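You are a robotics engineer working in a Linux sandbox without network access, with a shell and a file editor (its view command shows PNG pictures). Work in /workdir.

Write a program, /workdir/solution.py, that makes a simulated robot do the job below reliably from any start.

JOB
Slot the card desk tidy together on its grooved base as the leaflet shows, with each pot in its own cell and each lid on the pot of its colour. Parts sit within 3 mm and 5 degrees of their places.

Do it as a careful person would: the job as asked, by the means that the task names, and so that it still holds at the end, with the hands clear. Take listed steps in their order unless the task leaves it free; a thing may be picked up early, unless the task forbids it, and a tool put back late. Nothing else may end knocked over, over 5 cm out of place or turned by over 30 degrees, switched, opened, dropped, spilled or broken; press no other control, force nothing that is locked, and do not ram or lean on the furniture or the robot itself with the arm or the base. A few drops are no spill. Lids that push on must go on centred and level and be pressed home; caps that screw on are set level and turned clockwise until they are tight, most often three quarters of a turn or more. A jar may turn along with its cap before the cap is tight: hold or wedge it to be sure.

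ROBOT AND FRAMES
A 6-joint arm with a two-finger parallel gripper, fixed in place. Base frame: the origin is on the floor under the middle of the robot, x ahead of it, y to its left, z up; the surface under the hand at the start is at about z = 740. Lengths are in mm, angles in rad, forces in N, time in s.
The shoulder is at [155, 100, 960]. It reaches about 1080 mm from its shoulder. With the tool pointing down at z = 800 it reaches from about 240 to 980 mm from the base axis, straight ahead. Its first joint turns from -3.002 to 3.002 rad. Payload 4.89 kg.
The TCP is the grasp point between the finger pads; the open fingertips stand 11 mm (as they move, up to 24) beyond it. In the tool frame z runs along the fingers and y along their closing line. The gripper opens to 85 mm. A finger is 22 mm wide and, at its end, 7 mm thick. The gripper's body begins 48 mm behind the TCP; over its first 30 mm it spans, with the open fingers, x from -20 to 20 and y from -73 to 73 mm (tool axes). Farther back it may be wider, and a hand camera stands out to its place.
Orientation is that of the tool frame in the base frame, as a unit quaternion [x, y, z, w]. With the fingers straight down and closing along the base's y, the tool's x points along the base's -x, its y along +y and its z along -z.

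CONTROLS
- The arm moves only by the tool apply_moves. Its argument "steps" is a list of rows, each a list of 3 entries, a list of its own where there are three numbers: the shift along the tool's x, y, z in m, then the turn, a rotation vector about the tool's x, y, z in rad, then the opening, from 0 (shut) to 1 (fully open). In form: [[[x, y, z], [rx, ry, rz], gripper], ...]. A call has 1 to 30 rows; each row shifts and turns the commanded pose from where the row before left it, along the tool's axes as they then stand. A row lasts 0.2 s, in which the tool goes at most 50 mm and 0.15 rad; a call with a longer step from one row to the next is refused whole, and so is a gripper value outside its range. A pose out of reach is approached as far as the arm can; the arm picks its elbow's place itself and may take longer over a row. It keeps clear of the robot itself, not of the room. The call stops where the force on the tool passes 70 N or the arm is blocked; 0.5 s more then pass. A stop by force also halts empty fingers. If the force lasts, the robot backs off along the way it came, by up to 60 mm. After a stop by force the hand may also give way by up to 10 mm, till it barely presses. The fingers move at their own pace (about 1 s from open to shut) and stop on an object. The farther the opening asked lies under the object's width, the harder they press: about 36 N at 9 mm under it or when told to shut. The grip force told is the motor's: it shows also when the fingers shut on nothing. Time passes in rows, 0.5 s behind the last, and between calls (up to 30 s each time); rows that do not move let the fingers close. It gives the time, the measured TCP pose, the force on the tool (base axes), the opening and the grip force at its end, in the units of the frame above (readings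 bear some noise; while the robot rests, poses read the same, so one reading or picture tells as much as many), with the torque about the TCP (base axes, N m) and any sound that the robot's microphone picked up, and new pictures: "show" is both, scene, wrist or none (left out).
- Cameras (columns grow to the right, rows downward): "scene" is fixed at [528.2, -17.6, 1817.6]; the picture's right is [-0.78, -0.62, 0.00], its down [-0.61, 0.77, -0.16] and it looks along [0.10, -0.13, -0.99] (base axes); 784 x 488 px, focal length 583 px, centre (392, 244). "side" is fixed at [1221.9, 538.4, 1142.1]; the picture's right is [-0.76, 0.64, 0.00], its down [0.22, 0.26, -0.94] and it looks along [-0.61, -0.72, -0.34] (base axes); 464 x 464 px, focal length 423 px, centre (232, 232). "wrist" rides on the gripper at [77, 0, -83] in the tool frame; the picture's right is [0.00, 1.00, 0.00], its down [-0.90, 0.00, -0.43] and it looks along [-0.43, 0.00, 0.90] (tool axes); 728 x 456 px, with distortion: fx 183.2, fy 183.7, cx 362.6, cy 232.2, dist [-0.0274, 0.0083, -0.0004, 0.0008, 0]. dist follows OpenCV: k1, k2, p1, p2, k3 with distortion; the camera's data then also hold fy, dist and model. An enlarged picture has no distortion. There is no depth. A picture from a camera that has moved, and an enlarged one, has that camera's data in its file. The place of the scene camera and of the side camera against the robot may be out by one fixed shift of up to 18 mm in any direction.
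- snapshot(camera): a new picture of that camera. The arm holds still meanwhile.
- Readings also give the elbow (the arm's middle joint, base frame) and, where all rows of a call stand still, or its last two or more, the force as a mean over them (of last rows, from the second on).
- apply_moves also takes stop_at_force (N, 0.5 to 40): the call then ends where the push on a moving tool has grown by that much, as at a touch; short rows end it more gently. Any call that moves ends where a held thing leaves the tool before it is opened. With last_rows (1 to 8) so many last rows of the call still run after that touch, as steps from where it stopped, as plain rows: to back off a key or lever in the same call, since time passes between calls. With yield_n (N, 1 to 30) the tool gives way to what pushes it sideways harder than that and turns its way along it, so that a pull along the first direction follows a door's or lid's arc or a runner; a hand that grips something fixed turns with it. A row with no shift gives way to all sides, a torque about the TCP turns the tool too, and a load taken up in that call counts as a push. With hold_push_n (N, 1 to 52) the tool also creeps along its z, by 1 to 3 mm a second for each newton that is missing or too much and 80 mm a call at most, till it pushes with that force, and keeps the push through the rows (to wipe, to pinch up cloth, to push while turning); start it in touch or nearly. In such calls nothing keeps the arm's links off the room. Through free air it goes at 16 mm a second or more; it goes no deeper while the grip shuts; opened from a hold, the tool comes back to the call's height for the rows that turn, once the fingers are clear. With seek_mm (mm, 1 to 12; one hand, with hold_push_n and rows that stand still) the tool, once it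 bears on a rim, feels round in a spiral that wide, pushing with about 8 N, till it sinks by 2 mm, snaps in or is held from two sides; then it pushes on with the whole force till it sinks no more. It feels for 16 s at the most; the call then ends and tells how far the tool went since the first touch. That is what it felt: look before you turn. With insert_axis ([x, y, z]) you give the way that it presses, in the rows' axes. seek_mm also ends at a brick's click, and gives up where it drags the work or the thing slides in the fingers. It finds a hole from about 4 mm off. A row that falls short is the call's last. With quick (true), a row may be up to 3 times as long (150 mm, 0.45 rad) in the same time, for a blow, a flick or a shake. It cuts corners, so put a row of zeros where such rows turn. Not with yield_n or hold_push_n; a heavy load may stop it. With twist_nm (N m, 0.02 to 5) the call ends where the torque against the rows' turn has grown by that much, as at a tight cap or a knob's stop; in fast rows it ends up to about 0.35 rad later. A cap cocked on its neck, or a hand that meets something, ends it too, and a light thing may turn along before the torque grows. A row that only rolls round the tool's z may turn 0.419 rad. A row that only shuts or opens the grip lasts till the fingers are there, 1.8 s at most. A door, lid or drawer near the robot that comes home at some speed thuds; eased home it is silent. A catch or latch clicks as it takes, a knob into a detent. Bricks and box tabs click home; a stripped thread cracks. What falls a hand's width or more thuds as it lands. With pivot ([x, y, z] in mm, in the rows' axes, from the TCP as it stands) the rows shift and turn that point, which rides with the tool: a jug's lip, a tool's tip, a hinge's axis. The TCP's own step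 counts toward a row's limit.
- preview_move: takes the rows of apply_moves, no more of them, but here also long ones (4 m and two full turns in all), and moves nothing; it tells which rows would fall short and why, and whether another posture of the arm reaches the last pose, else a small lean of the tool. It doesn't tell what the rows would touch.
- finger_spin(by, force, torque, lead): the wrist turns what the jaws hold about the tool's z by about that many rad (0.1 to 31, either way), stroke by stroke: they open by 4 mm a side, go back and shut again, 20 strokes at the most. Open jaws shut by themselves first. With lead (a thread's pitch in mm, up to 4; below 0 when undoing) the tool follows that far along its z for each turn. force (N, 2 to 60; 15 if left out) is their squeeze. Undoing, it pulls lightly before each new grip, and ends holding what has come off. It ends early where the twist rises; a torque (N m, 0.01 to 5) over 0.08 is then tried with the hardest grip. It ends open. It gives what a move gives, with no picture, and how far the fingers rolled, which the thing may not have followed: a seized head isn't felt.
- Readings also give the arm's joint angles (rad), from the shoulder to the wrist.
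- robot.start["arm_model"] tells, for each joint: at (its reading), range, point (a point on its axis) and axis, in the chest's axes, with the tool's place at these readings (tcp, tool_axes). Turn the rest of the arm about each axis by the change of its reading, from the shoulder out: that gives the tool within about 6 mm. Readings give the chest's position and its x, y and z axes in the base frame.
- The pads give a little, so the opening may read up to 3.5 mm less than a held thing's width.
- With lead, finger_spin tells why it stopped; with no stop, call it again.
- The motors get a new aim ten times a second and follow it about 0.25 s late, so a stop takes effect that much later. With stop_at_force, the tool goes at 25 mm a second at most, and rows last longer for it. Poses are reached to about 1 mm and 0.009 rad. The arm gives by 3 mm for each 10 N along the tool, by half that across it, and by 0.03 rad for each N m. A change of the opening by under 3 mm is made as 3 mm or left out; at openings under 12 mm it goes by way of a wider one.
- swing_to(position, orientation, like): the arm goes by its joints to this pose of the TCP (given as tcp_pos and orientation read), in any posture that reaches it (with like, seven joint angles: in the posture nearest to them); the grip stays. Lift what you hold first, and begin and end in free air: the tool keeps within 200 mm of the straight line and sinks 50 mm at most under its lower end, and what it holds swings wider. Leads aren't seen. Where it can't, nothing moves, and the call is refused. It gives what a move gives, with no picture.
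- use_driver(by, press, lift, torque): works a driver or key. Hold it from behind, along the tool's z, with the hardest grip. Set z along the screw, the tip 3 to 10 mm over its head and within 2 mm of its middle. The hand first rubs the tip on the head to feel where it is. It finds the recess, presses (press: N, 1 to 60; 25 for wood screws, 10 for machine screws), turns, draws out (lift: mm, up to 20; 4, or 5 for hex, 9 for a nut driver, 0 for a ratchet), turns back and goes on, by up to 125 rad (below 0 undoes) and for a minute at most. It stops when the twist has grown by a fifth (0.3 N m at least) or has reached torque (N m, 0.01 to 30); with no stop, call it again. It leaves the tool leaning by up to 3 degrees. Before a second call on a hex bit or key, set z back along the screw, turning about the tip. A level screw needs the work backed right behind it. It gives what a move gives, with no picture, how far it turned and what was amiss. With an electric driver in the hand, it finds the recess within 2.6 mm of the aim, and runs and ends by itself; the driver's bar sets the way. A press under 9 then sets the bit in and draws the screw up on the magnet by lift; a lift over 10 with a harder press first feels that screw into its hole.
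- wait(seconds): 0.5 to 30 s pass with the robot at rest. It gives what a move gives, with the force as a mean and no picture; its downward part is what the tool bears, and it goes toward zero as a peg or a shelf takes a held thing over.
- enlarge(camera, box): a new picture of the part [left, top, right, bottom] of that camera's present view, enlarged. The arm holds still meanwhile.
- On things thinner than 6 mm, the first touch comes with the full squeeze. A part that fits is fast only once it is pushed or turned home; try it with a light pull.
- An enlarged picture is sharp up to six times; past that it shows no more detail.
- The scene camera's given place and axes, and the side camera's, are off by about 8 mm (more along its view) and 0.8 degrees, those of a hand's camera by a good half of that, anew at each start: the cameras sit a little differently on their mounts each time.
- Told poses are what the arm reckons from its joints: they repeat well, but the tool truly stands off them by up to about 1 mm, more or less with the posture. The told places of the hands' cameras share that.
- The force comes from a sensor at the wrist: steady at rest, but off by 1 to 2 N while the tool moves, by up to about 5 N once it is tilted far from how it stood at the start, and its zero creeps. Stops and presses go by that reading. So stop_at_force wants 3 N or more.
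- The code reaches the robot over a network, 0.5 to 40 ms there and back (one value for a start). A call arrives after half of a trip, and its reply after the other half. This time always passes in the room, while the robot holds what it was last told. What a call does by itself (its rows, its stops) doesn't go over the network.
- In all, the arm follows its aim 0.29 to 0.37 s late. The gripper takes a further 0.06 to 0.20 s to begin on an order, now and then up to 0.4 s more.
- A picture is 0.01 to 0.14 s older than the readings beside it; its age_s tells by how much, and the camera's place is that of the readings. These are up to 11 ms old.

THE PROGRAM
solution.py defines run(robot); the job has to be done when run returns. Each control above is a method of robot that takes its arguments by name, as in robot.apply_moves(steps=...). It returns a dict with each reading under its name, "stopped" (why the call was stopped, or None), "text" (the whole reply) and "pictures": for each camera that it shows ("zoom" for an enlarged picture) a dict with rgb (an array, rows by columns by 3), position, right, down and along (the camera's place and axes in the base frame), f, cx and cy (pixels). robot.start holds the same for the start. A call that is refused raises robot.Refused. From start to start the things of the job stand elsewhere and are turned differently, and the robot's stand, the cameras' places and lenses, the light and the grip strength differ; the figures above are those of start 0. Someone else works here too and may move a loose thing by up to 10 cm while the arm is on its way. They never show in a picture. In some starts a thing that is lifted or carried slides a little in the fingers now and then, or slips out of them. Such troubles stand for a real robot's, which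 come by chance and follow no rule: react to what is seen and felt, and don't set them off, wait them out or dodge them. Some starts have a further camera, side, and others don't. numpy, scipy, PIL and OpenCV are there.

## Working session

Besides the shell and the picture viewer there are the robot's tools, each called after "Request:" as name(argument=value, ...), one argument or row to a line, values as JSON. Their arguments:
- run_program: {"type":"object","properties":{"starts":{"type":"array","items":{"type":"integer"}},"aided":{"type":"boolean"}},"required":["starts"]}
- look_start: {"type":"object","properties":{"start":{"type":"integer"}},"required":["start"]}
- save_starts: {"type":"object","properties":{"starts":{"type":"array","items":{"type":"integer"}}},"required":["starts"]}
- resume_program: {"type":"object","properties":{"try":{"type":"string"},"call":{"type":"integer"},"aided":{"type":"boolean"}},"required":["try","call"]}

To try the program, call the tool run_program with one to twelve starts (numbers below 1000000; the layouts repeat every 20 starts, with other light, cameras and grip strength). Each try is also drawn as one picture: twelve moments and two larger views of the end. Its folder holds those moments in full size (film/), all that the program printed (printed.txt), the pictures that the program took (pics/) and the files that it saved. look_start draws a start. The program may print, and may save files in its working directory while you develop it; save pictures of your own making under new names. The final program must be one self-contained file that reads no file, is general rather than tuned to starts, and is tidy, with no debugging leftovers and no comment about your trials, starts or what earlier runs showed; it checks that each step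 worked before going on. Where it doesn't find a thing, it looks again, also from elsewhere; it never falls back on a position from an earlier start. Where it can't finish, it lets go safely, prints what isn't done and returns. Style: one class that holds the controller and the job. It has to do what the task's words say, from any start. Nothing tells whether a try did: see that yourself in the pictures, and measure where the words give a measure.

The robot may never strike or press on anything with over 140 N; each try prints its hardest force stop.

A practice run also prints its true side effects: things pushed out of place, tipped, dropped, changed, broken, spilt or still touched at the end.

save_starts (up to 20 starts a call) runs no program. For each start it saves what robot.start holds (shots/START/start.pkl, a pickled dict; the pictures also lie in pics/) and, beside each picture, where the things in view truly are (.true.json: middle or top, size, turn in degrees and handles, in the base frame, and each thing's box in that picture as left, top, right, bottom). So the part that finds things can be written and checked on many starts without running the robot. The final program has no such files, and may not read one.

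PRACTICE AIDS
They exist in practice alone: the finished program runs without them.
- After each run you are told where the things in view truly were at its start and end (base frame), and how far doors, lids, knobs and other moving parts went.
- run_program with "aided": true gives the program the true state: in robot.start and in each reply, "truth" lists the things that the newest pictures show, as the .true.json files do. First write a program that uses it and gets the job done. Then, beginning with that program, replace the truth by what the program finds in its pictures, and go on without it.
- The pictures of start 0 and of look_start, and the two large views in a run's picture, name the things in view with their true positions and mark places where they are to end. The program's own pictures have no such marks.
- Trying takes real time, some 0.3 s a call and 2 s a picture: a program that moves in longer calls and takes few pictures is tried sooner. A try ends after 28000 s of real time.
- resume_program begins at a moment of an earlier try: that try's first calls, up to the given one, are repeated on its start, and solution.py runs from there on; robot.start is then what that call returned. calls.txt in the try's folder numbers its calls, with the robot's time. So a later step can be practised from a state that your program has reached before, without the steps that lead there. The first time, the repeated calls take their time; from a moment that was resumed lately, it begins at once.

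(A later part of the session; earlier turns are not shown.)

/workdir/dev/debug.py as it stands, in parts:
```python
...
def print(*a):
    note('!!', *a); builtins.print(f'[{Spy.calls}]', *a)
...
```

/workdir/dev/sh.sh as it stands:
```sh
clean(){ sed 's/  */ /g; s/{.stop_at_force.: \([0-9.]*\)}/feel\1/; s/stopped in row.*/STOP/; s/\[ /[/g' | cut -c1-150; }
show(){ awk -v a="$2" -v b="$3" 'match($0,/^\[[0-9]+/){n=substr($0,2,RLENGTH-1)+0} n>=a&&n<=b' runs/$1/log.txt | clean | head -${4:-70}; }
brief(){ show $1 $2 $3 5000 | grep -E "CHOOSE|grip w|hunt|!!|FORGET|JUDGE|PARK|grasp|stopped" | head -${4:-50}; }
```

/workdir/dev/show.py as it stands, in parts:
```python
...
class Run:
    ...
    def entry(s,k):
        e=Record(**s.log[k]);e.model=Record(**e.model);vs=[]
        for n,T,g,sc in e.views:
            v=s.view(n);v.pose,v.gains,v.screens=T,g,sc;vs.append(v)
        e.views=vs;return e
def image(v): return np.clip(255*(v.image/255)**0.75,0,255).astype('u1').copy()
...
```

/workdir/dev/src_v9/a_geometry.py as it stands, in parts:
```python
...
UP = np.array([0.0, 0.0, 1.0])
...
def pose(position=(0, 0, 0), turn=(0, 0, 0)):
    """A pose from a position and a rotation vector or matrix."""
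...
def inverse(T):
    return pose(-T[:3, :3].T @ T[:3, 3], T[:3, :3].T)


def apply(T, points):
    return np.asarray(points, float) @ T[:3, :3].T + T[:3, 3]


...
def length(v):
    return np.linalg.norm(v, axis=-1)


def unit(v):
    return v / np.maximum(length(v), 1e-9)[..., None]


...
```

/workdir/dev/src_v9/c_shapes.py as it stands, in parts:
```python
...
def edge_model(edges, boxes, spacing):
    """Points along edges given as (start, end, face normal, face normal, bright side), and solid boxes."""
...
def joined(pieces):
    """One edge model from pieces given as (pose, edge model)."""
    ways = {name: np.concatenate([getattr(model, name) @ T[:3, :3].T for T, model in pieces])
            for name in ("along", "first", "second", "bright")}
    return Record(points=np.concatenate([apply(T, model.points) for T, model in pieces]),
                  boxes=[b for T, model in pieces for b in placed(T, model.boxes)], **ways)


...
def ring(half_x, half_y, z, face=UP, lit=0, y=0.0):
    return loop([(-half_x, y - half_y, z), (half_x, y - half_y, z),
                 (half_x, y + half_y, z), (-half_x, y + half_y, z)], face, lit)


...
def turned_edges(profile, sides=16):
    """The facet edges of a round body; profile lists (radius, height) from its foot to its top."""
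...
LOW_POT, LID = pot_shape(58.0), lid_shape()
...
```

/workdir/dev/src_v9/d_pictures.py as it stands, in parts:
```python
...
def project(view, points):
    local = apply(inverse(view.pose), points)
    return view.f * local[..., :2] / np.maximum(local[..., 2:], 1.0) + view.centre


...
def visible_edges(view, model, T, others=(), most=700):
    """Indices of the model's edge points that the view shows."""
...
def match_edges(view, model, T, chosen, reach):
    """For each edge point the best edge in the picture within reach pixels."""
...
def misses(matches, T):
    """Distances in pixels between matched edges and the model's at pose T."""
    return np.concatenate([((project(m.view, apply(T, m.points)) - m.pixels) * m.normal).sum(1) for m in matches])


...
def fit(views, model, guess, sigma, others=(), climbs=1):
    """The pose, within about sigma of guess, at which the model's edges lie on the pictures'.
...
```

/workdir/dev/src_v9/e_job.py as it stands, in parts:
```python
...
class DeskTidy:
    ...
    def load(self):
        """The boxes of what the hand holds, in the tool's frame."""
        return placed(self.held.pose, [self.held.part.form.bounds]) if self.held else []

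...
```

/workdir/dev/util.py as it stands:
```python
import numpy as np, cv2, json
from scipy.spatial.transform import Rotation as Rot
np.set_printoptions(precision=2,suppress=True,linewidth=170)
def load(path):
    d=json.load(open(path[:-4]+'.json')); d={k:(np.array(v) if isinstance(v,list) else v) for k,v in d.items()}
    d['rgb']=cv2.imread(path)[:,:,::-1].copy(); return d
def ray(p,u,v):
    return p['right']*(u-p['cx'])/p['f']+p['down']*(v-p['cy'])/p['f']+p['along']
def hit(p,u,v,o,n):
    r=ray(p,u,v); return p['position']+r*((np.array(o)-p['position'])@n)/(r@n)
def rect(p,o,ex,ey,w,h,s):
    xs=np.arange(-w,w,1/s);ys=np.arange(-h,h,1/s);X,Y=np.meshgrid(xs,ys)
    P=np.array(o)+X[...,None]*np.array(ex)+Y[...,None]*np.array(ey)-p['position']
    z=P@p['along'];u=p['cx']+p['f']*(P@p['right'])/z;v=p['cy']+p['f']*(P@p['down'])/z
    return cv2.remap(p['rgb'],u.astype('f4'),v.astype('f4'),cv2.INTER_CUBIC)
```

```bash
cd /workdir; . dev/sh.sh; show 039_start56 235 380 5000 | grep -E "CHOOSE|grip w|hunt|!!|grasp|stopped|measure|flip|search" | head -60; grep "teal" runs/039_start56/log.txt | head -5 | clean
```

```text
[239 t433 c59] grasp [-0.35 0.23 0.01 -0.31 0.06 0.22] gap 2.8 15.1 F [-0.2, 0.0, -0.1]
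 fit#165 measure pic [251] sup 1.00/161 [0.91 -0.36 0.15 0.06 0.22 0.56]
 fit#166 measure pic [251] sup 0.96/160 [1.06 0.2 0.88 0.59 0.21 0.41]
 fit#167 flip pic [251] sup 1.00/103 [0.08 -0.18 -0.19 -0.44 -0.32 -0.3 ]
[251 t457 c60] CHOOSE teal pot at [515.08 -594.12 762.6 ] up [0. 1. 0.] yaw 25
[251 t457 c68] grip w 45.0 [0. 14.58 20. ] z [-0. -1. 0.] x [0. -0. -1.] tilt 0
 fit#168 measure pic [254] sup 1.00/130 [-0.02 -0.04 -0.12 -0.43 -0.06 -0.1 ]
 fit#169 measure pic [254] sup 1.00/130 [-0.01 -0.04 -0.12 -0.43 -0.06 -0.1 ]
 fit#170 flip pic [254] sup 0.71/190 [-0. -0.01 0. -0. 0. 0. ]
[259 t479 c69] grasp [-0.11 -0.47 -0.2 0.24 0.09 -0.01] gap 45.1 2.3 F [0.2, 0.2, 0.0]
!! teal pot: the fingers missed it
 hunt#195 pics [265, 267, 269, 272] teal pot merit 0.96 sup 0.96/798 at [515.09 -594.2 763.03] up [0. 1. 0.]
 fit#197 search pic [274, 265, 267, 269, 272] sup 0.97/1014 [-0.19 -0.22 0.05 -0.13 0.1 -0.08]
 fit#198 search pic [274, 265, 267, 269, 272] sup 0.96/960 [-0.17 -0.22 0.05 -0.13 0.11 -0.01]
 fit#199 flip pic [274, 265, 267, 269, 272] sup 0.83/1035 [0.05 0.08 0.03 0.09 -0.03 -0.07]
[274 t522 c86] CHOOSE teal pot at [515.02 -594.3 762.91] up [-0. 1. 0.] yaw 25
[274 t522 c93] grip w 45.0 [0. 14.58 20. ] z [-0. -1. 0.] x [0. -0. -1.] tilt 0
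 fit#200 measure pic [278] sup 0.01/129 [0. 0.31 0.33 0.17 0.1 -0.1 ]
 fit#201 measure pic [278] sup 0.15/127 [-8.12 2.27 0.21 0.91 0.17 3.79]
 fit#202 flip pic [278] sup 0.11/189 [-0.04 0.01 0.03 -0.03 0.01 -0.05]
!! teal pot: it is no longer where it was
 hunt#210 pics [282, 284, 287, 289] teal pot merit 0.97 sup 0.97/843 at [457.97 -628.28 762.85] up [-0. 1. 0.]
 fit#233 search pic [291, 282, 284, 287, 289] sup 0.98/1008 [0.08 0.09 -0.01 0.02 -0.03 -0.04]
 fit#234 search pic [291, 282, 284, 287, 289] sup 0.98/1008 [0.08 0.09 -0.01 0.02 -0.03 -0.04]
 fit#235 flip pic [291, 282, 284, 287, 289] sup 0.83/1112 [0.01 0.08 -0. 0.07 -0.01 -0. ]
[291 t574 c111] CHOOSE teal pot at [458.01 -628.24 762.92] up [-0. 1. 0.] yaw 25
[291 t574 c118] grip w 45.0 [0. 14.58 72. ] z [-0. -1. 0.] x [0. -0. -1.] tilt 0
 fit#236 measure pic [295] sup 1.00/126 [-0.24 -0.33 -0.41 0.08 0.06 0.18]
 fit#237 measure pic [295] sup 1.00/126 [-0.24 -0.33 -0.41 0.08 0.06 0.18]
 fit#238 flip pic [295] sup 0.88/156 [0.01 0.06 0.02 0.12 0. -0.03]
[298 t598 c118] grasp [0.14 -0.02 0.08 0.03 -0.08 -0.04] gap 45.1 3.5 F [-0.1, 0.1, 0.3]
!! teal pot: the fingers missed it
 fit#244 measure pic [305, 307, 309, 311] sup 0.96/541 [0.98 -0.35 -0.04 -0.04 -0.27 -0.01]
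 fit#245 measure pic [305, 307, 309, 311] sup 0.92/520 [1.26 -0.39 -0.08 -0.22 -0.69 0.02]
 fit#246 flip pic [305, 307, 309, 311] sup 0.95/357 [-0.05 -0.03 -0.07 0.04 0.47 -0.05]
 fit#247 measure pic [305, 307, 309, 311] sup 0.90/741 [-0.31 0.59 -0.05 0.4 -0.14 -0.36]
 fit#248 measure pic [305, 307, 309, 311] sup 0.92/746 [-0.23 0.8 -0.19 0.51 -0.42 -0.34]
 fit#249 flip pic [305, 307, 309, 311] sup 0.87/491 [0.01 0.03 -0.03 0.05 0.06 0.03]
 hunt#258 pics [314, 316, 318, 320] teal pot merit 0.92 sup 0.92/984 at [458.07 -627.95 762.72] up [0. 1. 0.]
 fit#284 search pic [322, 314, 316, 318, 320] sup 0.93/1200 [-0.05 0.04 -0.01 0.02 0.03 -0.07]
 fit#285 search pic [322, 314, 316, 318, 320] sup 0.93/1200 [-0.05 0.04 -0.01 0.02 0.03 -0.07]
 fit#286 flip pic [322, 314, 316, 318, 320] sup 0.81/1260 [0.01 0.1 0.05 0.12 -0.01 -0. ]
[322 t661 c139] CHOOSE teal pot at [458.05 -627.96 762.75] up [-0. 1. 0.] yaw 26
[322 t661 c145] grip w 45.0 [0. 14.58 72. ] z [-0. -1. 0.] x [0. -0. -1.] tilt 0
 fit#287 measure pic [326] sup 1.00/126 [-0.2 -0.23 -0.24 0.08 0.02 0.06]
 fit#288 measure pic [326] sup 1.00/126 [-0.2 -0.23 -0.24 0.08 0.02 0.05]
 fit#289 flip pic [326] sup 0.88/156 [-0. 0.06 0.02 0.12 0. -0.01]
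[329 t679 c146] grasp [0.38 -0.22 -0.2 0.34 -0.2 0.05] gap 45.1 3.4 F [0.5, -0.1, 0.4]
!! teal pot: the fingers missed it
 hunt#296 pics [335, 337, 339, 342] teal pot merit 0.96 sup 0.96/834 at [458.08 -628.05 763.01] up [-0. 1. 0.01]
 fit#316 search pic [344, 335, 337, 339, 342] sup 0.96/996 [-0.23 -0.38 0.01 -0.06 0.12 0. ]
 fit#317 search pic [344, 335, 337, 339, 342] sup 0.96/996 [-0.23 -0.39 0.01 -0.06 0.12 -0. ]
 fit#318 flip pic [344, 335, 337, 339, 342] sup 0.82/1116 [0.01 0.11 0.05 0.1 -0.01 0.01]
[344 t723 c164] CHOOSE teal pot at [457.96 -628.11 762.67] up [-0. 1. 0.01] yaw 26
[344 t723 c172] grip w 45.0 [0. 14.58 46. ] z [-0. -1. 0.] x [0. -0. -1.] tilt 0
 fit#319 measure pic [348] sup 1.00/162 [0.1 -0.41 -0.22 0.09 -0.24 0.03]
 fit#320 measure pic [348] sup 1.00/162 [0.1 -0.41 -0.22 0.09 -0.24 0.03]
 fit#321 flip pic [348] sup 0.76/222 [-0. -0. 0.02 0.01 0. 0. ]
[351 t748 c172] grasp [0.23 -0.06 0.38 -0.03 0.06 -0.41] gap 45.1 4.0 F [0.4, 0.1, 0.4]
!! teal pot: the fingers missed it
[22 t42 c11] SEARCH teal pot [515.09 -592.81 768. ]
 recognise pic 26 teal pot merit 1.21 at [514.79 -594.04 761.91] tilt 90
 recognise pic 28 teal pot merit 1.17 at [515.08 -594.36 762.34] tilt 90
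 recognise pic 30 teal pot merit 1.21 at [515.48 -594.01 762.13] tilt 90
 recognise pic 32 teal pot merit 1.20 at [515.09 -594.04 762.17] tilt 89
```

```bash
cd /workdir; for d in runs/0*/; do [ -f $d/log.txt ] && awk -v d=$d '/grasp/{for(i=1;i<=NF;i++) if($i=="gap"){g=$(i+1);f=$(i+2)}; if(g<4&&g>2&&!p)p=f; if(g>30) s=s" "g"/"f} END{if(s)print d,"pinch",p,":",s}' $d/log.txt; done | cut -c1-220; . dev/sh.sh; show 039_start38 250 370 5000 | grep -E "CHOOSE|grip w|!!|grasp|FORGET|PARK|hold change" | head -30
```

```text
runs/016_start16/ pinch 27.5 :  45.2/18.1
runs/016_start17/ pinch 38.7 :  45.2/16.9
runs/016_start6/ pinch 25.1 :  52.0/16.9 52.0/16.6
runs/021_start37/ pinch 26.2 :  45.1/16.3 45.6/17.7 45.1/17.6
runs/022_start18/ pinch 22.5 :  42.0/17.7
runs/022_start20/ pinch 22.7 :  45.2/4.7 45.2/3.9
runs/026_start36/ pinch 25.9 :  45.1/17.5
runs/027_start2/ pinch 37.4 :  41.9/20.9
runs/027_start3/ pinch 39.0 :  41.3/2.5 40.5/0.0 40.5/0.6 49.7/0.1 40.5/0.8 39.7/0.0 41.6/36.6 41.3/3.3 40.5/0.0 41.3/2.3 40.8/2.1
runs/031_start3/ pinch  :  42.1/19.9 42.1/21.5
runs/032_start0/ pinch 31.0 :  52.1/21.2
runs/033_start3/ pinch 38.9 :  42.1/20.5
runs/034_start4/ pinch 21.7 :  52.1/17.2
runs/034_start7/ pinch 17.9 :  52.0/17.0
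runs/035_start4/ pinch 21.9 :  46.5/15.4
runs/035_start8/ pinch 27.2 :  42.0/17.2
runs/035_start9/ pinch 17.7 :  55.0/9.8 51.9/17.2 49.9/0.0 49.9/0.1 51.9/17.4 45.2/18.0
runs/039_start38/ pinch 30.3 :  45.3/20.1 45.3/19.8
runs/039_start56/ pinch 15.3 :  45.1/2.3 45.1/3.5 45.1/3.4 45.1/4.0 45.1/3.8 45.1/3.4 45.1/3.7 45.1/3.9 45.1/4.3 45.1/4.1 45.1/3.8 45.1/3.7 45.1/4.4 45.1/3.5 45.1/3.9
runs/039_start77/ pinch 37.8 :  45.1/20.2
[251 t454 c59] CHOOSE teal pot at [438.11 -76.25 786.09] up [0. -0. 1.] yaw 69
[251 t454 c60] grip w 3.0 [0. 21. 91.93] z [0. -0. -1.] x [1. 0. 0.] tilt 0
[258 t468 c61] grasp [0.01 0.22 0.57 0.02 -0.12 -0.31] gap 2.7 29.2 F [-0.1, 0.4, 0.0]
[261 t474 c61] FORGET teal pot [529.59 -167.5 904.5 ] STOP
!! teal pot: it slipped out of the fingers
[273 t506 c76] CHOOSE teal pot at [462.57 -138.8 771.71] up [0. -1. 0.] yaw 73
[273 t506 c83] grip w 45.0 [-0. -14.58 72. ] z [0. 1. -0.] x [-0. 0. 1.] tilt 0
[280 t524 c83] grasp [0.28 -0.12 -0.08 -0.03 -0.03 -0.3 ] gap 45.3 20.1 F [0.4, 0.1, 0.2]
[281 t525 c83] PARK
[285 t536 c85] hold change (tool axes) [0.31 0.08 -0.14 0.16 0.5 -0.08]
!! teal pot: it needs another hold
[293 t547 c86] FORGET teal pot [935.54 96.98 784.51] 
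[309 t586 c100] CHOOSE teal pot at [934.69 97.58 784.46] up [-1. -0. -0.] yaw 122
[309 t586 c101] grip w 3.0 [-7.73 21. 99.73] z [0.71 -0. -0.71] x [0.71 0. 0.71] tilt 45
[316 t599 c101] grasp [0.04 0.4 0.47 0.04 0.07 0.21] gap 2.7 29.8 F [-0.2, -2.9, -2.6]
[318 t603 c101] FORGET teal pot [933.35 97.65 951.07] STOP
!! teal pot: it slipped out of the fingers
[348 t662 c120] CHOOSE teal pot at [960.36 76.2 784.33] up [0. 1. 0.] yaw 16
[348 t662 c124] grip w 45.0 [0. 10.31 9.69] z [-0. -0.71 0.71] x [0. 0.71 0.71] tilt 45
[355 t683 c125] grasp [0.15 -0.45 0.31 -0.07 -0.45 0.21] gap 45.3 19.8 F [0.5, -0.3, 4.3]
[356 t684 c125] PARK
[360 t700 c127] hold change (tool axes) [0.12 -0.48 3.91 0.01 -3.76 -0.09]
!! teal pot: it needs another hold
[369 t713 c128] FORGET teal pot [896.32 151. 783.95] 
```

```bash
cd /workdir; . dev/sh.sh; show 039_start43 380 894 5000 | grep -E "CHOOSE|grip w|hunt|!!|grasp|hold change|socket|JUDGE|check_hold|PARK" | cut -c1-125 | head -70; echo; show 039_start43 618 725 5000 | grep -E "feel8" | cut -c1-110
```

```text
[387 t683 c72] JUDGE green lid False [1.78 -0.91 3.63 0.31 -1.4 0.02] base [641.38 -115.82 -139.03]
!! green lid: it is not seen in its place
 hunt#264 pics [392, 394, 396, 398] green lid merit 0.76 sup 0.88/598 at [586.38 -129.61 822.77] up [-0.01 0.01 1. ]
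[398 t699 c89] JUDGE green lid True [1.15 0.15 0.06 0.17 0.21 -0.01] base [641.36 -114.93 -139.12]
[398 t699 c89] CHOOSE yellow lid at [341.35 -215.7 756.38] up [0.03 -0.02 1. ] yaw 2
[398 t699 c90] grip w 15.7 [0. 0. 35.13] z [0. -0. -1.] x [1. 0. 0.] tilt 2
[404 t724 c90] grasp [-0.25 -0.43 0.71 0. 0.14 -0.29] gap 15.5 40.7 F [0.2, 0.9, -0.3]
 fit#286 check_hold pic [411] sup 0.67/103 [0.05 -0.11 -0.47 0.02 -0.11 -0.7 ]
 fit#287 check_hold pic [411] sup 0.77/106 [0.66 -0.02 -1.19 0.29 -0.39 -0.59]
[411 t741 c91] hold change (tool axes) [0.05 -0.11 -0.47 0.02 -0.11 -0.7 ]
 fit#288 socket pic [411] sup 1.00/19 [0.8 -0. 0.17 0. -0. -0.06]
[521 t868 c91] JUDGE yellow lid True [-0.08 -0.82 -0.03 0.3 0.09 -0.63] base [641.67 -116.61 -139.05]
[521 t868 c91] CHOOSE red lid at [575.66 11.53 753.46] up [-0.01 0.03 1. ] yaw 51
[521 t868 c92] grip w 15.7 [0. 0. 35.13] z [0. -0. -1.] x [1. 0. 0.] tilt 2
[528 t886 c92] grasp [0.42 0.37 -0.22 -0.01 0.19 -0.42] gap 15.5 40.9 F [0.0, -0.2, -0.1]
 fit#295 check_hold pic [535] sup 0.63/101 [-0.8 0.26 -0.27 -0.03 -0.14 -0.04]
 fit#296 check_hold pic [535] sup 0.85/105 [-1.63 -0.15 2.17 -0.03 -1.47 -0.15]
[535 t902 c93] hold change (tool axes) [-1.63 -0.15 2.17 -0.03 -1.47 -0.15]
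 fit#297 socket pic [535] sup 1.00/10 [0.56 -0. 0.02 0. 0. -0.02]
[549 t919 c94] JUDGE red lid True [-0.99 1.05 0.1 0.28 0. -0.21] base [641.63 -116.82 -138.97]
[549 t919 c94] CHOOSE blue lid at [480.44 -192.36 763.38] up [-0.02 -0.02 1. ] yaw -2
[549 t919 c94] grip w 15.7 [0. 0. 35.13] z [0. -0. -1.] x [1. 0. 0.] tilt 1
[556 t939 c95] grasp [-0.05 0.26 -0.44 -0.26 0.16 0.18] gap 15.5 40.5 F [-0.2, -0.5, -0.3]
 fit#304 check_hold pic [562] sup 0.69/101 [-0.79 0.24 -0.18 -0.04 -0.52 0.16]
 fit#305 check_hold pic [562] sup 0.74/101 [-1.02 0.17 0.32 -0.37 -0.84 -0.09]
[562 t952 c95] hold change (tool axes) [-0.79 0.24 -0.18 -0.04 -0.52 0.16]
 fit#306 socket pic [562] sup 0.95/73 [-1.52 0.64 0.24 -0. -0. -0.2 ]
[575 t968 c96] JUDGE blue lid True [0.16 0.24 0.33 -0.11 -0.28 0.05] base [641.38 -115.31 -139.06]
[585 t986 c99] JUDGE orange pot True [-0.64 0.61 0.06 0.13 0.52 0.1 ] base [641.61 -115.34 -139.1 ]
[585 t986 c99] JUDGE teal pot True [-0.13 0.85 -0.12 0.25 0.19 0.13] base [641.61 -115.34 -139.1 ]
[585 t986 c100] JUDGE green lid True [0.79 -0.8 0.12 -0.03 0.01 -0.02] base [641.61 -115.34 -139.1 ]
[585 t986 c100] JUDGE yellow lid True [0.15 0.39 0.29 0.04 0.32 -0.64] base [641.61 -115.34 -139.1 ]
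[585 t986 c101] JUDGE red lid False [-0.54 3.39 3.43 9.63 0.45 -0.3 ] base [641.61 -115.34 -139.1 ]
[585 t986 c101] JUDGE blue lid True [0.71 0.31 0.02 -0.18 0.42 0.16] base [641.61 -115.34 -139.1 ]
 hunt#365 pics [591, 593, 597, 599] red lid merit 0.67 sup 0.78/505 at [665.44 -65.76 826.43] up [0.17 -0. 0.99]
[599 t1013 c113] JUDGE red lid False [-0.36 3.01 3.75 9.72 -0.28 -0.22] base [641.78 -115.33 -139.12]
[599 t1013 c113] CHOOSE red lid at [665.45 -65.74 826.44] up [0.17 -0. 0.99] yaw -49
[599 t1013 c113] grip w 15.7 [0. 0. 35.13] z [0. -0. -1.] x [1. 0. 0.] tilt 10
!! red lid: it has shifted
[602 t1031 c113] JUDGE red lid False [0.02 4.93 11.04 6.1 -0.7 0.03] base [641.78 -115.33 -139.12]
[602 t1031 c113] CHOOSE red lid at [666.42 -67.43 833.73] up [0.11 -0.01 0.99] yaw -49
[602 t1031 c114] grip w 15.7 [0. 0. 35.13] z [0. -0. -1.] x [1. 0. 0.] tilt 6
[607 t1038 c114] grasp [-0.09 0.34 0.43 -0.36 0.11 0.15] gap 15.2 40.9 F [-0.7, 0.0, 0.6]
 fit#372 check_hold pic [612] sup 0.61/102 [-0.26 -0.05 0. 0.05 -0.15 -0.57]
 fit#373 check_hold pic [612] sup 0.71/102 [-3.68 0.18 4.9 -0.68 4.7 -0.46]
[612 t1043 c114] hold change (tool axes) [-0.26 -0.05 0. 0.05 -0.15 -0.57]
 fit#374 socket pic [612] sup 1.00/11 [1.18 -0. 0.02 0. 0. -0.12]
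!! red lid: it does not go in
 fit#375 check_hold pic [726] sup 0.44/101 [-0.55 0.49 -0.38 -0.08 -0.21 1.05]
 fit#376 check_hold pic [726] sup 0.66/97 [-0.56 0.58 2.03 -1.11 -4.61 1.61]
[726 t1177 c115] hold change (tool axes) [-0.56 0.58 2.03 -1.11 -4.61 1.61]
 fit#380 check_hold pic [732] sup 0.59/97 [0.08 0.11 0.3 0.01 -0.02 0.16]
 fit#381 check_hold pic [732] sup 0.66/96 [-0.26 0.06 1.12 -0.21 -0.52 -0.1 ]
[732 t1184 c116] hold change (tool axes) [0.08 0.11 0.3 0.01 -0.02 0.16]
 fit#382 socket pic [732] sup 0.59/10 [0.8 -0. 0. 0. 0. -0.07]
!! red lid: it does not go in
 fit#383 check_hold pic [844] sup 0.40/94 [-0.6 0.58 -0.29 -0.01 -0.29 -1.02]
 fit#384 check_hold pic [844] sup 0.77/94 [-1.04 -0.5 5.63 0.62 -8.25 -0.4 ]
[844 t1312 c117] hold change (tool axes) [-1.04 -0.5 5.63 0.62 -8.25 -0.4 ]
[847 t1315 c118] PARK
 fit#388 check_hold pic [850] sup 0.59/89 [0.14 0.68 0.04 -0.09 -0.2 -0.75]
 fit#389 check_hold pic [850] sup 0.79/91 [1.41 -0.14 2.39 -0.46 -4.08 -0.73]
[850 t1331 c128] hold change (tool axes) [1.41 -0.14 2.39 -0.46 -4.08 -0.73]
!! red lid: it needs another hold
 hunt#419 pics [861, 863, 865, 868] red lid merit 0.88 sup 0.94/606 at [851.11 6.58 774.47] up [-0. 0. 1.]
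[868 t1361 c141] CHOOSE red lid at [851.11 6.59 774.34] up [-0. 0. 1.] yaw -109
[868 t1361 c141] grip w 15.7 [-0. -0. 35.13] z [0. 0. -1.] x [-1. 0. 0.] tilt 0
[874 t1386 c142] grasp [-0.73 0.63 -0.04 -0.25 0.06 -0. ] gap 15.5 40.4 F [-0.4, 0.6, 1.4]
 fit#441 check_hold pic [880] sup 0.64/106 [-0.59 -0.01 -0.14 -0.01 -0.21 -0.17]
 fit#442 check_hold pic [880] sup 0.78/102 [-1.28 -0.27 1.76 0.2 -1.36 0.06]

[629 t1064 c114] feel8.0 in goal [1.5 0.6 11.67 0.04 0. -0.23] F [-0.5, 0.6, -0.4] gap 15.2 STOP
[634 t1070 c114] feel8.0 in goal [0.01 -0.9 11.77 -0.38 -0.18 -0.23] F [-0.2, 0.4, 1.9] gap 15.2 STOP
[645 t1083 c114] feel8.0 in goal [0.37 0.52 11.57 0.04 0. 0.28] F [-0.2, 0.6, 1.2] gap 15.2 STOP
[651 t1090 c114] feel8.0 in goal [1.07 0.01 11.67 -0.07 -0.04 -0.23] F [-0.3, 0.7, 1.1] gap 15.2 STOP
[664 t1104 c115] feel8.0 in goal [0.11 0.2 11.87 0.35 0.15 0.28] F [-0.2, 0.7, 0.8] gap 15.2 STOP
[672 t1114 c115] feel8.0 in goal [1.11 0.51 11.87 -0.07 -0.04 -0.23] F [0.6, 0.7, 1.2] gap 15.2 STOP
[678 t1120 c115] feel8.0 in goal [-0.78 -0.76 11.77 -0.07 -0.04 -0.23] F [0.0, 0.4, 1.2] gap 15.2 STOP
[685 t1128 c115] feel8.0 in goal [0.74 -1.26 11.77 0.2 0.2 0.28] F [0.4, 1.0, 1.5] gap 15.2 STOP
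[692 t1137 c115] feel8.0 in goal [-1.02 1.59 14.57 0.02 -0.51 -0.23] F [0.1, -0.2, 1.6] gap 15.2 STOP
[699 t1146 c115] feel8.0 in goal [0.33 2.49 14.37 0.24 0.1 0.28] F [0.4, 0.4, 1.0] gap 15.2 STOP
[706 t1154 c115] feel8.0 in goal [0.48 -2.49 11.87 0.2 0.2 0.28] F [-0.1, 0.0, 0.0] gap 15.2 STOP
[717 t1167 c115] feel8.0 in goal [1.99 -0.09 12.87 0.03 -0.25 0.02] F [-0.6, 0.6, 0.2] gap 15.2 STOP
[724 t1175 c115] feel8.0 in goal [-1.62 0.57 11.87 0.31 0.51 0.02] F [-0.1, 0.5, 1.1] gap 15.2 STOP
```

```bash
cd /workdir/dev; cat > t_lidcal.py <<'EOF'
import sys,pickle,time
from show import *
S=[]
N=len(LID.model.points)
for name in '36_24 36_25 36_26 36_27 36_28 36_29 37_30 37_31 37_32 37_33 37_34 37_35 39_77 39_38 39_39 39_40 39_41 39_42 39_43'.split():
    R=Run(name);multi=[];single=[];hand=[]
    for k,e in enumerate(R.log):
        if len(e['model']['points'])!=N or e['climbs']!=1: continue
        if e['caller']=='measure' and e['sigma'][2]<0.5 and e['support']>0.55:
            (multi if len(e['views'])==4 else single).append(k)
        if e['caller']=='check_hold' and e['support']>0.55: hand.append(k)
    for kind,ks in (('multi',multi[:4]),('single',single[:8]),('hand',hand[:4])):
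        for k in ks:
            e=R.entry(k);e.kind=kind;e.name=name;e.k=k
            for v in e.views: v.image=v.image.astype(np.float16)
            S.append(e)
pickle.dump(S,open('/tmp/lids.pkl','wb'));print(len(S))
EOF
python3 t_lidcal.py; cat > t_lidres.py <<'EOF'
import pickle
from show import *
S=pickle.load(open('/tmp/lids.pkl','rb'))
M=LID.model
out={}
for e in S:
    if e.kind=='hand': continue
    for v in e.views:
        v.image=v.image.astype(np.float32)
        ch=visible_edges(v,M,e.pose,e.others)
        if not len(ch): continue
        m=match_edges(v,M,e.pose,ch,4)
        idx=ch[m.found];P=M.points[idx]
        r=-misses([m],e.pose)
        outw=unit(M.first[idx]+M.second[idx])
        d=((project(v,apply(e.pose,P+0.1*outw))-project(v,apply(e.pose,P)))*m.normal).sum(1)
        scale=apply(inverse(v.pose),apply(e.pose,P))[:,2]/v.f
        sight=unit(apply(inverse(e.pose),v.pose[:3,3])-P)
        for i in range(len(idx)):
            rad=length(P[i,:2]);z=P[i,2]
            if rad>15:
                side=M.second[idx[i]]@sight[i]
                key=('plate z%.0f'%z,'near' if side>0.2 else 'far' if side<-0.2 else 'side')
            else:
                side=unit(P[i]*(1,1,0))@sight[i]
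                key=('knob r%.1f z%.0f'%(round(rad*2)/2,z) if abs(M.along[idx[i],2])<0.5 else 'knob side','near' if side>0.2 else 'far' if side<-0.2 else 'side')
            out.setdefault(key,[]).append(r[i]*np.sign(d[i])*scale[i])
        v.image=None
for key in sorted(out):
    a=np.array(out[key])
    if len(a)>60: print(key,len(a),'outward mm',np.percentile(a,(25,50,75)).round(2))
EOF
python3 t_lidres.py
```

```text
290
('knob r7.0 z14', 'near') 1727 outward mm [0.09 0.26 0.42]
('knob r7.0 z25', 'far') 3138 outward mm [0.37 0.52 0.68]
('knob r7.5 z16', 'near') 1995 outward mm [0.33 0.44 0.55]
('knob r7.5 z16', 'side') 2584 outward mm [0.08 0.25 0.36]
('knob r7.5 z23', 'far') 1884 outward mm [0.29 0.43 0.58]
('knob r7.5 z23', 'side') 2565 outward mm [0.   0.19 0.32]
('knob side', 'far') 1080 outward mm [0.31 0.43 0.62]
('knob side', 'near') 589 outward mm [0.2  0.31 0.46]
('knob side', 'side') 2425 outward mm [-0.15  0.04  0.21]
('plate z6', 'near') 4406 outward mm [-0.96 -0.7  -0.26]
('plate z6', 'side') 3781 outward mm [-0.29 -0.1   0.09]
('plate z9', 'far') 11950 outward mm [-0.07  0.    0.08]
('plate z9', 'near') 4851 outward mm [0.01 0.1  0.26]
('plate z9', 'side') 13288 outward mm [0.02 0.11 0.27]
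```

```bash
cd /workdir/dev; cat > t_lidvar.py <<'EOF'
import pickle,sys
from show import *
S=pickle.load(open('/tmp/lids.pkl','rb'))
def lid(profile,low=6.0,outer=22.5):
    plug,top=18.75,9.0
    edges=ring(outer,outer,top)+ring(outer,outer,low,-UP)+ring(plug,plug,0.3,-UP)+turned_edges(profile+[(0,26)])
    return edge_model(edges,LID.model.boxes,2.5)
V={'0':lid([(5,13),(7.1,13.8),(7.85,15.7),(7.85,23.3),(7.1,25.2),(5,26)]),
   '1':lid([(6,13),(7.45,13.6),(8.05,15),(8.05,24),(7.45,25.4),(6,26)]),
   '2':lid([(6,13),(7.45,13.6),(8.05,15),(8.05,24),(7.45,25.4),(6,26)],6.8),
   '3':lid([(6.5,13),(7.6,13.45),(8.05,14.5),(8.05,24.5),(7.6,25.55),(6.5,26)],6.8),
   '4':lid([(6.5,13.3),(7.6,13.75),(8.05,14.8),(8.05,24.5),(7.6,25.55),(6.5,26)],6.8,22.6),
   '5':lid([(6,13),(7.45,13.6),(8.05,15),(8.05,24),(7.45,25.4),(6,26)],7.5,22.6)}
S=S[int(sys.argv[1])::3]
res={k:{} for k in V}
for e in S:
    for v in e.views: v.image=v.image.astype(np.float32)
    for name,M in V.items():
        if e.kind=='hand':
            # recover the lid's pose in the tool from the logged model
            A=np.linalg.lstsq(np.c_[LID.model.points,np.ones(len(LID.model.points))],e.model.points,rcond=None)[0]
            H=np.eye(4);H[:3,:3]=A[:3].T;H[:3,3]=A[3];m=joined([(H,M)])
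            a=fit(e.views,m,e.guess,e.sigma);b=fit(e.views,m,e.guess,(3,0.6,3,0.02,0.07,0.09),climbs=2)
            dz=(b.pose@H)[2,3]-(e.guess@H)[2,3]
        else:
            a=fit(e.views,M,e.guess,e.sigma,e.others);b=fit(e.views,M,e.guess,2.5*LID.play,e.others,2);dz=b.pose[2,3]-e.guess[2,3]
        res[name].setdefault(e.kind,[]).append((a.support,b.support-a.support,dz))
    for v in e.views: v.image=None
for name in V:
    print(name,' | '.join('%s sup %.2f gain>.12 %2d/%d dz %.1f sd %.1f'%(kind,np.mean(r,0)[0],(np.array(r)[:,1]>.12).sum(),len(r),np.mean(r,0)[2],np.std(r,0)[2]) for kind,r in sorted(res[name].items())))
EOF
(OMP_NUM_THREADS=1 python3 t_lidvar.py 0 > /tmp/v0.txt & OMP_NUM_THREADS=1 python3 t_lidvar.py 1 > /tmp/v1.txt; wait); cat /tmp/v0.txt /tmp/v1.txt
```

```text
0 hand sup 0.75 gain>.12  6/26 dz -0.4 sd 1.3 | multi sup 0.85 gain>.12  0/22 dz 0.3 sd 0.2 | single sup 0.83 gain>.12  3/49 dz 2.1 sd 2.5
1 hand sup 0.79 gain>.12  7/26 dz -0.7 sd 0.9 | multi sup 0.89 gain>.12  0/22 dz 0.2 sd 0.3 | single sup 0.90 gain>.12  3/49 dz 1.2 sd 1.2
2 hand sup 0.74 gain>.12  9/26 dz -0.2 sd 1.2 | multi sup 0.91 gain>.12  0/22 dz 0.3 sd 0.3 | single sup 0.92 gain>.12  2/49 dz 1.2 sd 1.4
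3 hand sup 0.73 gain>.12  7/26 dz -0.7 sd 1.3 | multi sup 0.90 gain>.12  0/22 dz 0.2 sd 0.3 | single sup 0.92 gain>.12  2/49 dz 0.9 sd 1.5
4 hand sup 0.75 gain>.12  9/26 dz -1.1 sd 1.2 | multi sup 0.90 gain>.12  0/22 dz 0.0 sd 0.3 | single sup 0.91 gain>.12  2/49 dz 0.4 sd 1.6
5 hand sup 0.71 gain>.12  8/26 dz -0.4 sd 1.4 | multi sup 0.93 gain>.12  0/22 dz 0.2 sd 0.3 | single sup 0.95 gain>.12  1/49 dz 0.5 sd 1.5
0 hand sup 0.77 gain>.12  5/28 dz -0.2 sd 1.1 | multi sup 0.85 gain>.12  0/26 dz 0.2 sd 0.3 | single sup 0.83 gain>.12  3/43 dz 1.8 sd 2.1
1 hand sup 0.81 gain>.12  6/28 dz -0.6 sd 0.8 | multi sup 0.90 gain>.12  0/26 dz 0.2 sd 0.3 | single sup 0.89 gain>.12  0/43 dz 1.1 sd 1.3
2 hand sup 0.77 gain>.12  5/28 dz 0.2 sd 1.2 | multi sup 0.91 gain>.12  0/26 dz 0.3 sd 0.3 | single sup 0.92 gain>.12  0/43 dz 1.0 sd 1.2
3 hand sup 0.76 gain>.12  7/28 dz -0.4 sd 1.5 | multi sup 0.90 gain>.12  0/26 dz 0.2 sd 0.3 | single sup 0.92 gain>.12  2/43 dz 0.9 sd 1.4
4 hand sup 0.77 gain>.12  1/28 dz -0.8 sd 1.2 | multi sup 0.91 gain>.12  0/26 dz 0.0 sd 0.3 | single sup 0.90 gain>.12  3/43 dz 0.3 sd 1.5
5 hand sup 0.72 gain>.12 11/28 dz -0.2 sd 1.7 | multi sup 0.94 gain>.12  0/26 dz 0.2 sd 0.3 | single sup 0.95 gain>.12  2/43 dz 0.4 sd 1.4
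```

```bash
cd /workdir; ls; ls dev; wc -l dev/src/*; cat dev/src/b_arm.py
```

```text
dev
pics
runs
shots
solution.py
start0
build.py
case.txt
coarse.py
coarse0.pkl
coarse20.pkl
debug.py
e1.py
e2.py
ed.py
exp1.py
exp2.py
exp3.py
exp4.py
exp5.py
exp6.py
lib0.py
mont.py
probe.py
resume.py
sh.sh
show.py
solution_022.py
src
src_v1
src_v2
src_v2b
src_v3
src_v4
src_v6
src_v7
src_v9
t_blob.py
t_board.py
t_cal.py
t_chain.py
t_coarse.py
t_coarse2.py
t_col.py
t_dry.py
t_edge.py
t_end.py
t_fit.py
t_flat.py
t_flip.py
t_grey.py
t_grey2.py
t_hold.py
t_hunt.py
t_hunt2.py
t_last.py
t_layout.py
t_leaf.py
t_lid.py
t_lidcal.py
t_lidres.py
t_lidvar.py
t_mouth.py
t_names.py
t_plan.py
t_push.py
t_rack.py
t_rack2.py
t_rails.py
t_rest.py
t_scene.py
t_top.py
t_track.py
t_wb.py
t_wedge.py
util.py
vision.py
  161 dev/src/a_geometry.py
   99 dev/src/b_arm.py
  284 dev/src/c_shapes.py
  440 dev/src/d_pictures.py
  811 dev/src/e_job.py
 1795 total
from a_geometry import *


# ---------------------------------------------------------------- hand and arm

CAMERA = pose((77, 0, -83), np.array([[0, 1, 0], [-0.9023, 0, -0.431], [-0.431, 0, 0.9023]]).T)
HOUSING = [box(20, 38, (-49, -78)), box(30, 50, (-78, -103)), box(38, 38, (-103, -200)),
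           box((-55, -30), 17, (-85, -121))]
CAMERA_BOXES = [box((62, 98), 14, (-84, -118)), box((38, 70), 10, (-102, -136))]
LEAST_BEARING = -1.82  # Turned farther to the right, the forearm meets the robot's own stand.


def fingertip(gap):
    """How far the fingertips stand beyond the TCP."""
    return np.interp(gap, (0, 21, 58, FULL_GAP), (24, 23.5, 19, 11))


def finger_boxes(gap):
    tip, face, elbow = fingertip(gap), gap / 2, np.interp(gap, (0, 21, FULL_GAP), (62, 66, 75))
    boxes = []
    for side in (-1, 1):
        boxes += [box(11, (side * face, side * (face + 7)), (tip, tip - 38)),
                  box(7.5, (side * face, side * (face + 13.5)), (tip - 6, tip - 42)),
                  box(17.5, (side * face, side * min(face + 32, elbow)), (tip - 39, tip - 52)),
                  box(17.5, (side * 4, side * min(face + 44, elbow)), (tip - 52, -55)),
                  box(19, (side * 4, side * elbow), (-52, -92))]
    return boxes


def hand_boxes(gap):
    return finger_boxes(gap) + HOUSING + CAMERA_BOXES


def measure_arm(start):
    """The arm's link lengths and joint ranges, from the robot's own model of it."""
    model = start["arm_model"]
    points, axes, tcp = np.array(model["point"]), np.array(model["axis"]), np.array(model["tcp"])
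    foot, shoulder, _, elbow, wrist, knuckle, _ = points
    across, forward = axes[1], -axes[5]
    centre = knuckle + forward * ((tcp - knuckle) @ forward)
    upper, fore = length(np.cross([elbow - shoulder, wrist - elbow], across))
    return Record(foot=foot + start["chest position"], upper=upper, fore=fore, aside=(centre - foot) @ across,
                  link=length(centre - knuckle), hand=length(tcp - centre), offset=(knuckle - wrist) @ across,
                  most_roll=model["range"][6][1] - 0.06)


def wrist_axes(arm, positions, pointing):
    """The wrist's centre, the shoulder's axis and the fifth joint's axis for TCPs and tool z axes."""
    centre = positions - arm.hand * pointing
    x, y = (centre - arm.foot)[:, :2].T
    bearing = np.arctan2(y, x) - np.arcsin(np.minimum(arm.aside / np.hypot(x, y), 1))
    across = np.column_stack([-np.sin(bearing), np.cos(bearing), 0 * bearing])
    return centre, across, unit(np.cross(across, pointing))


def posture(arm, tools):
    """For tool poses: whether the arm reaches them, the last joint's angle, and points along the links."""
    pointing, sideways = tools[:, :3, 2], tools[:, :3, 0]
    centre, across, fifth = wrist_axes(arm, tools[:, :3, 3], pointing)
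    knuckle = centre + arm.link * fifth
    span = knuckle - arm.aside * across - arm.foot
    far = length(span)
    along = (far ** 2 + arm.upper ** 2 - arm.fore ** 2) / (2 * far)
    rise = np.sqrt(np.maximum(arm.upper ** 2 - along ** 2, 0))
    elbow = arm.foot + unit(span) * along[:, None] + np.cross(unit(span), across) * rise[:, None]
    wrist = knuckle - arm.offset * across
    roll = np.arctan2((np.cross(fifth, sideways) * pointing).sum(1), (fifth * sideways).sum(1))
    reached = ((far < arm.upper + arm.fore - 12) & (far > 150) & (np.abs(roll) < arm.most_roll)
               & (np.arctan2(-across[:, 0], across[:, 1]) > LEAST_BEARING)
               & (np.abs((across * pointing).sum(1)) < 0.9) & (length((centre - arm.foot)[:, :2]) > arm.aside + 70))
    links = [centre, knuckle] + [wrist + t * (elbow - wrist) for t in np.linspace(0, 1, 5)]
    return Record(reached=reached, roll=roll, links=np.stack(links, axis=1))


def swing(arm, start, goal, fineness=1):
    """Poses from start to goal, round the arm's foot and without passing the last joint's stop."""
    rolls = posture(arm, np.array([start, goal])).roll
    ends = np.array([start[:3, 3], goal[:3, 3]]) - arm.foot
    bearings = np.unwrap(np.arctan2(ends[:, 1], ends[:, 0]))
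    t = np.linspace(0, 1, 1001)[:, None]
    blend = np.hstack([1 - t, t])
    radius, bearing, roll = blend @ length(ends[:, :2]), blend @ bearings, (blend @ rolls)[:, None]
    positions = arm.foot + np.column_stack([radius * np.cos(bearing), radius * np.sin(bearing), blend @ ends[:, 2]])
    pointing = unit(blend @ np.array([start[:3, 2], goal[:3, 2]]))
    fifth = wrist_axes(arm, positions, pointing)[2]
    sideways = np.cos(roll) * fifth + np.sin(roll) * np.cross(pointing, fifth)
    axes = np.stack([sideways, np.cross(pointing, sideways), pointing], axis=-1)
    turned = Rotation.from_matrix(axes[:-1].transpose(0, 2, 1) @ axes[1:]).magnitude()
    rows = np.cumsum(np.maximum(length(np.diff(positions, axis=0)) / 44, turned / 0.13)) * fineness
    chosen = np.searchsorted(rows, np.linspace(0, rows[-1], int(rows[-1]) + 2)[1:]) + 1
    return [pose(positions[k], axes[k]) for k in chosen]


def line(start, goal, stride=25.0):
    """Poses along the straight way from start to goal."""
    distance, angle = apart(start, goal)
    count = max(1, int(np.ceil(max(distance / stride, angle / 0.1) - 1e-6)))
    change = twist(inverse(start) @ goal)
    return [nudged(start, change * (k + 1) / count) for k in range(count)]
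```

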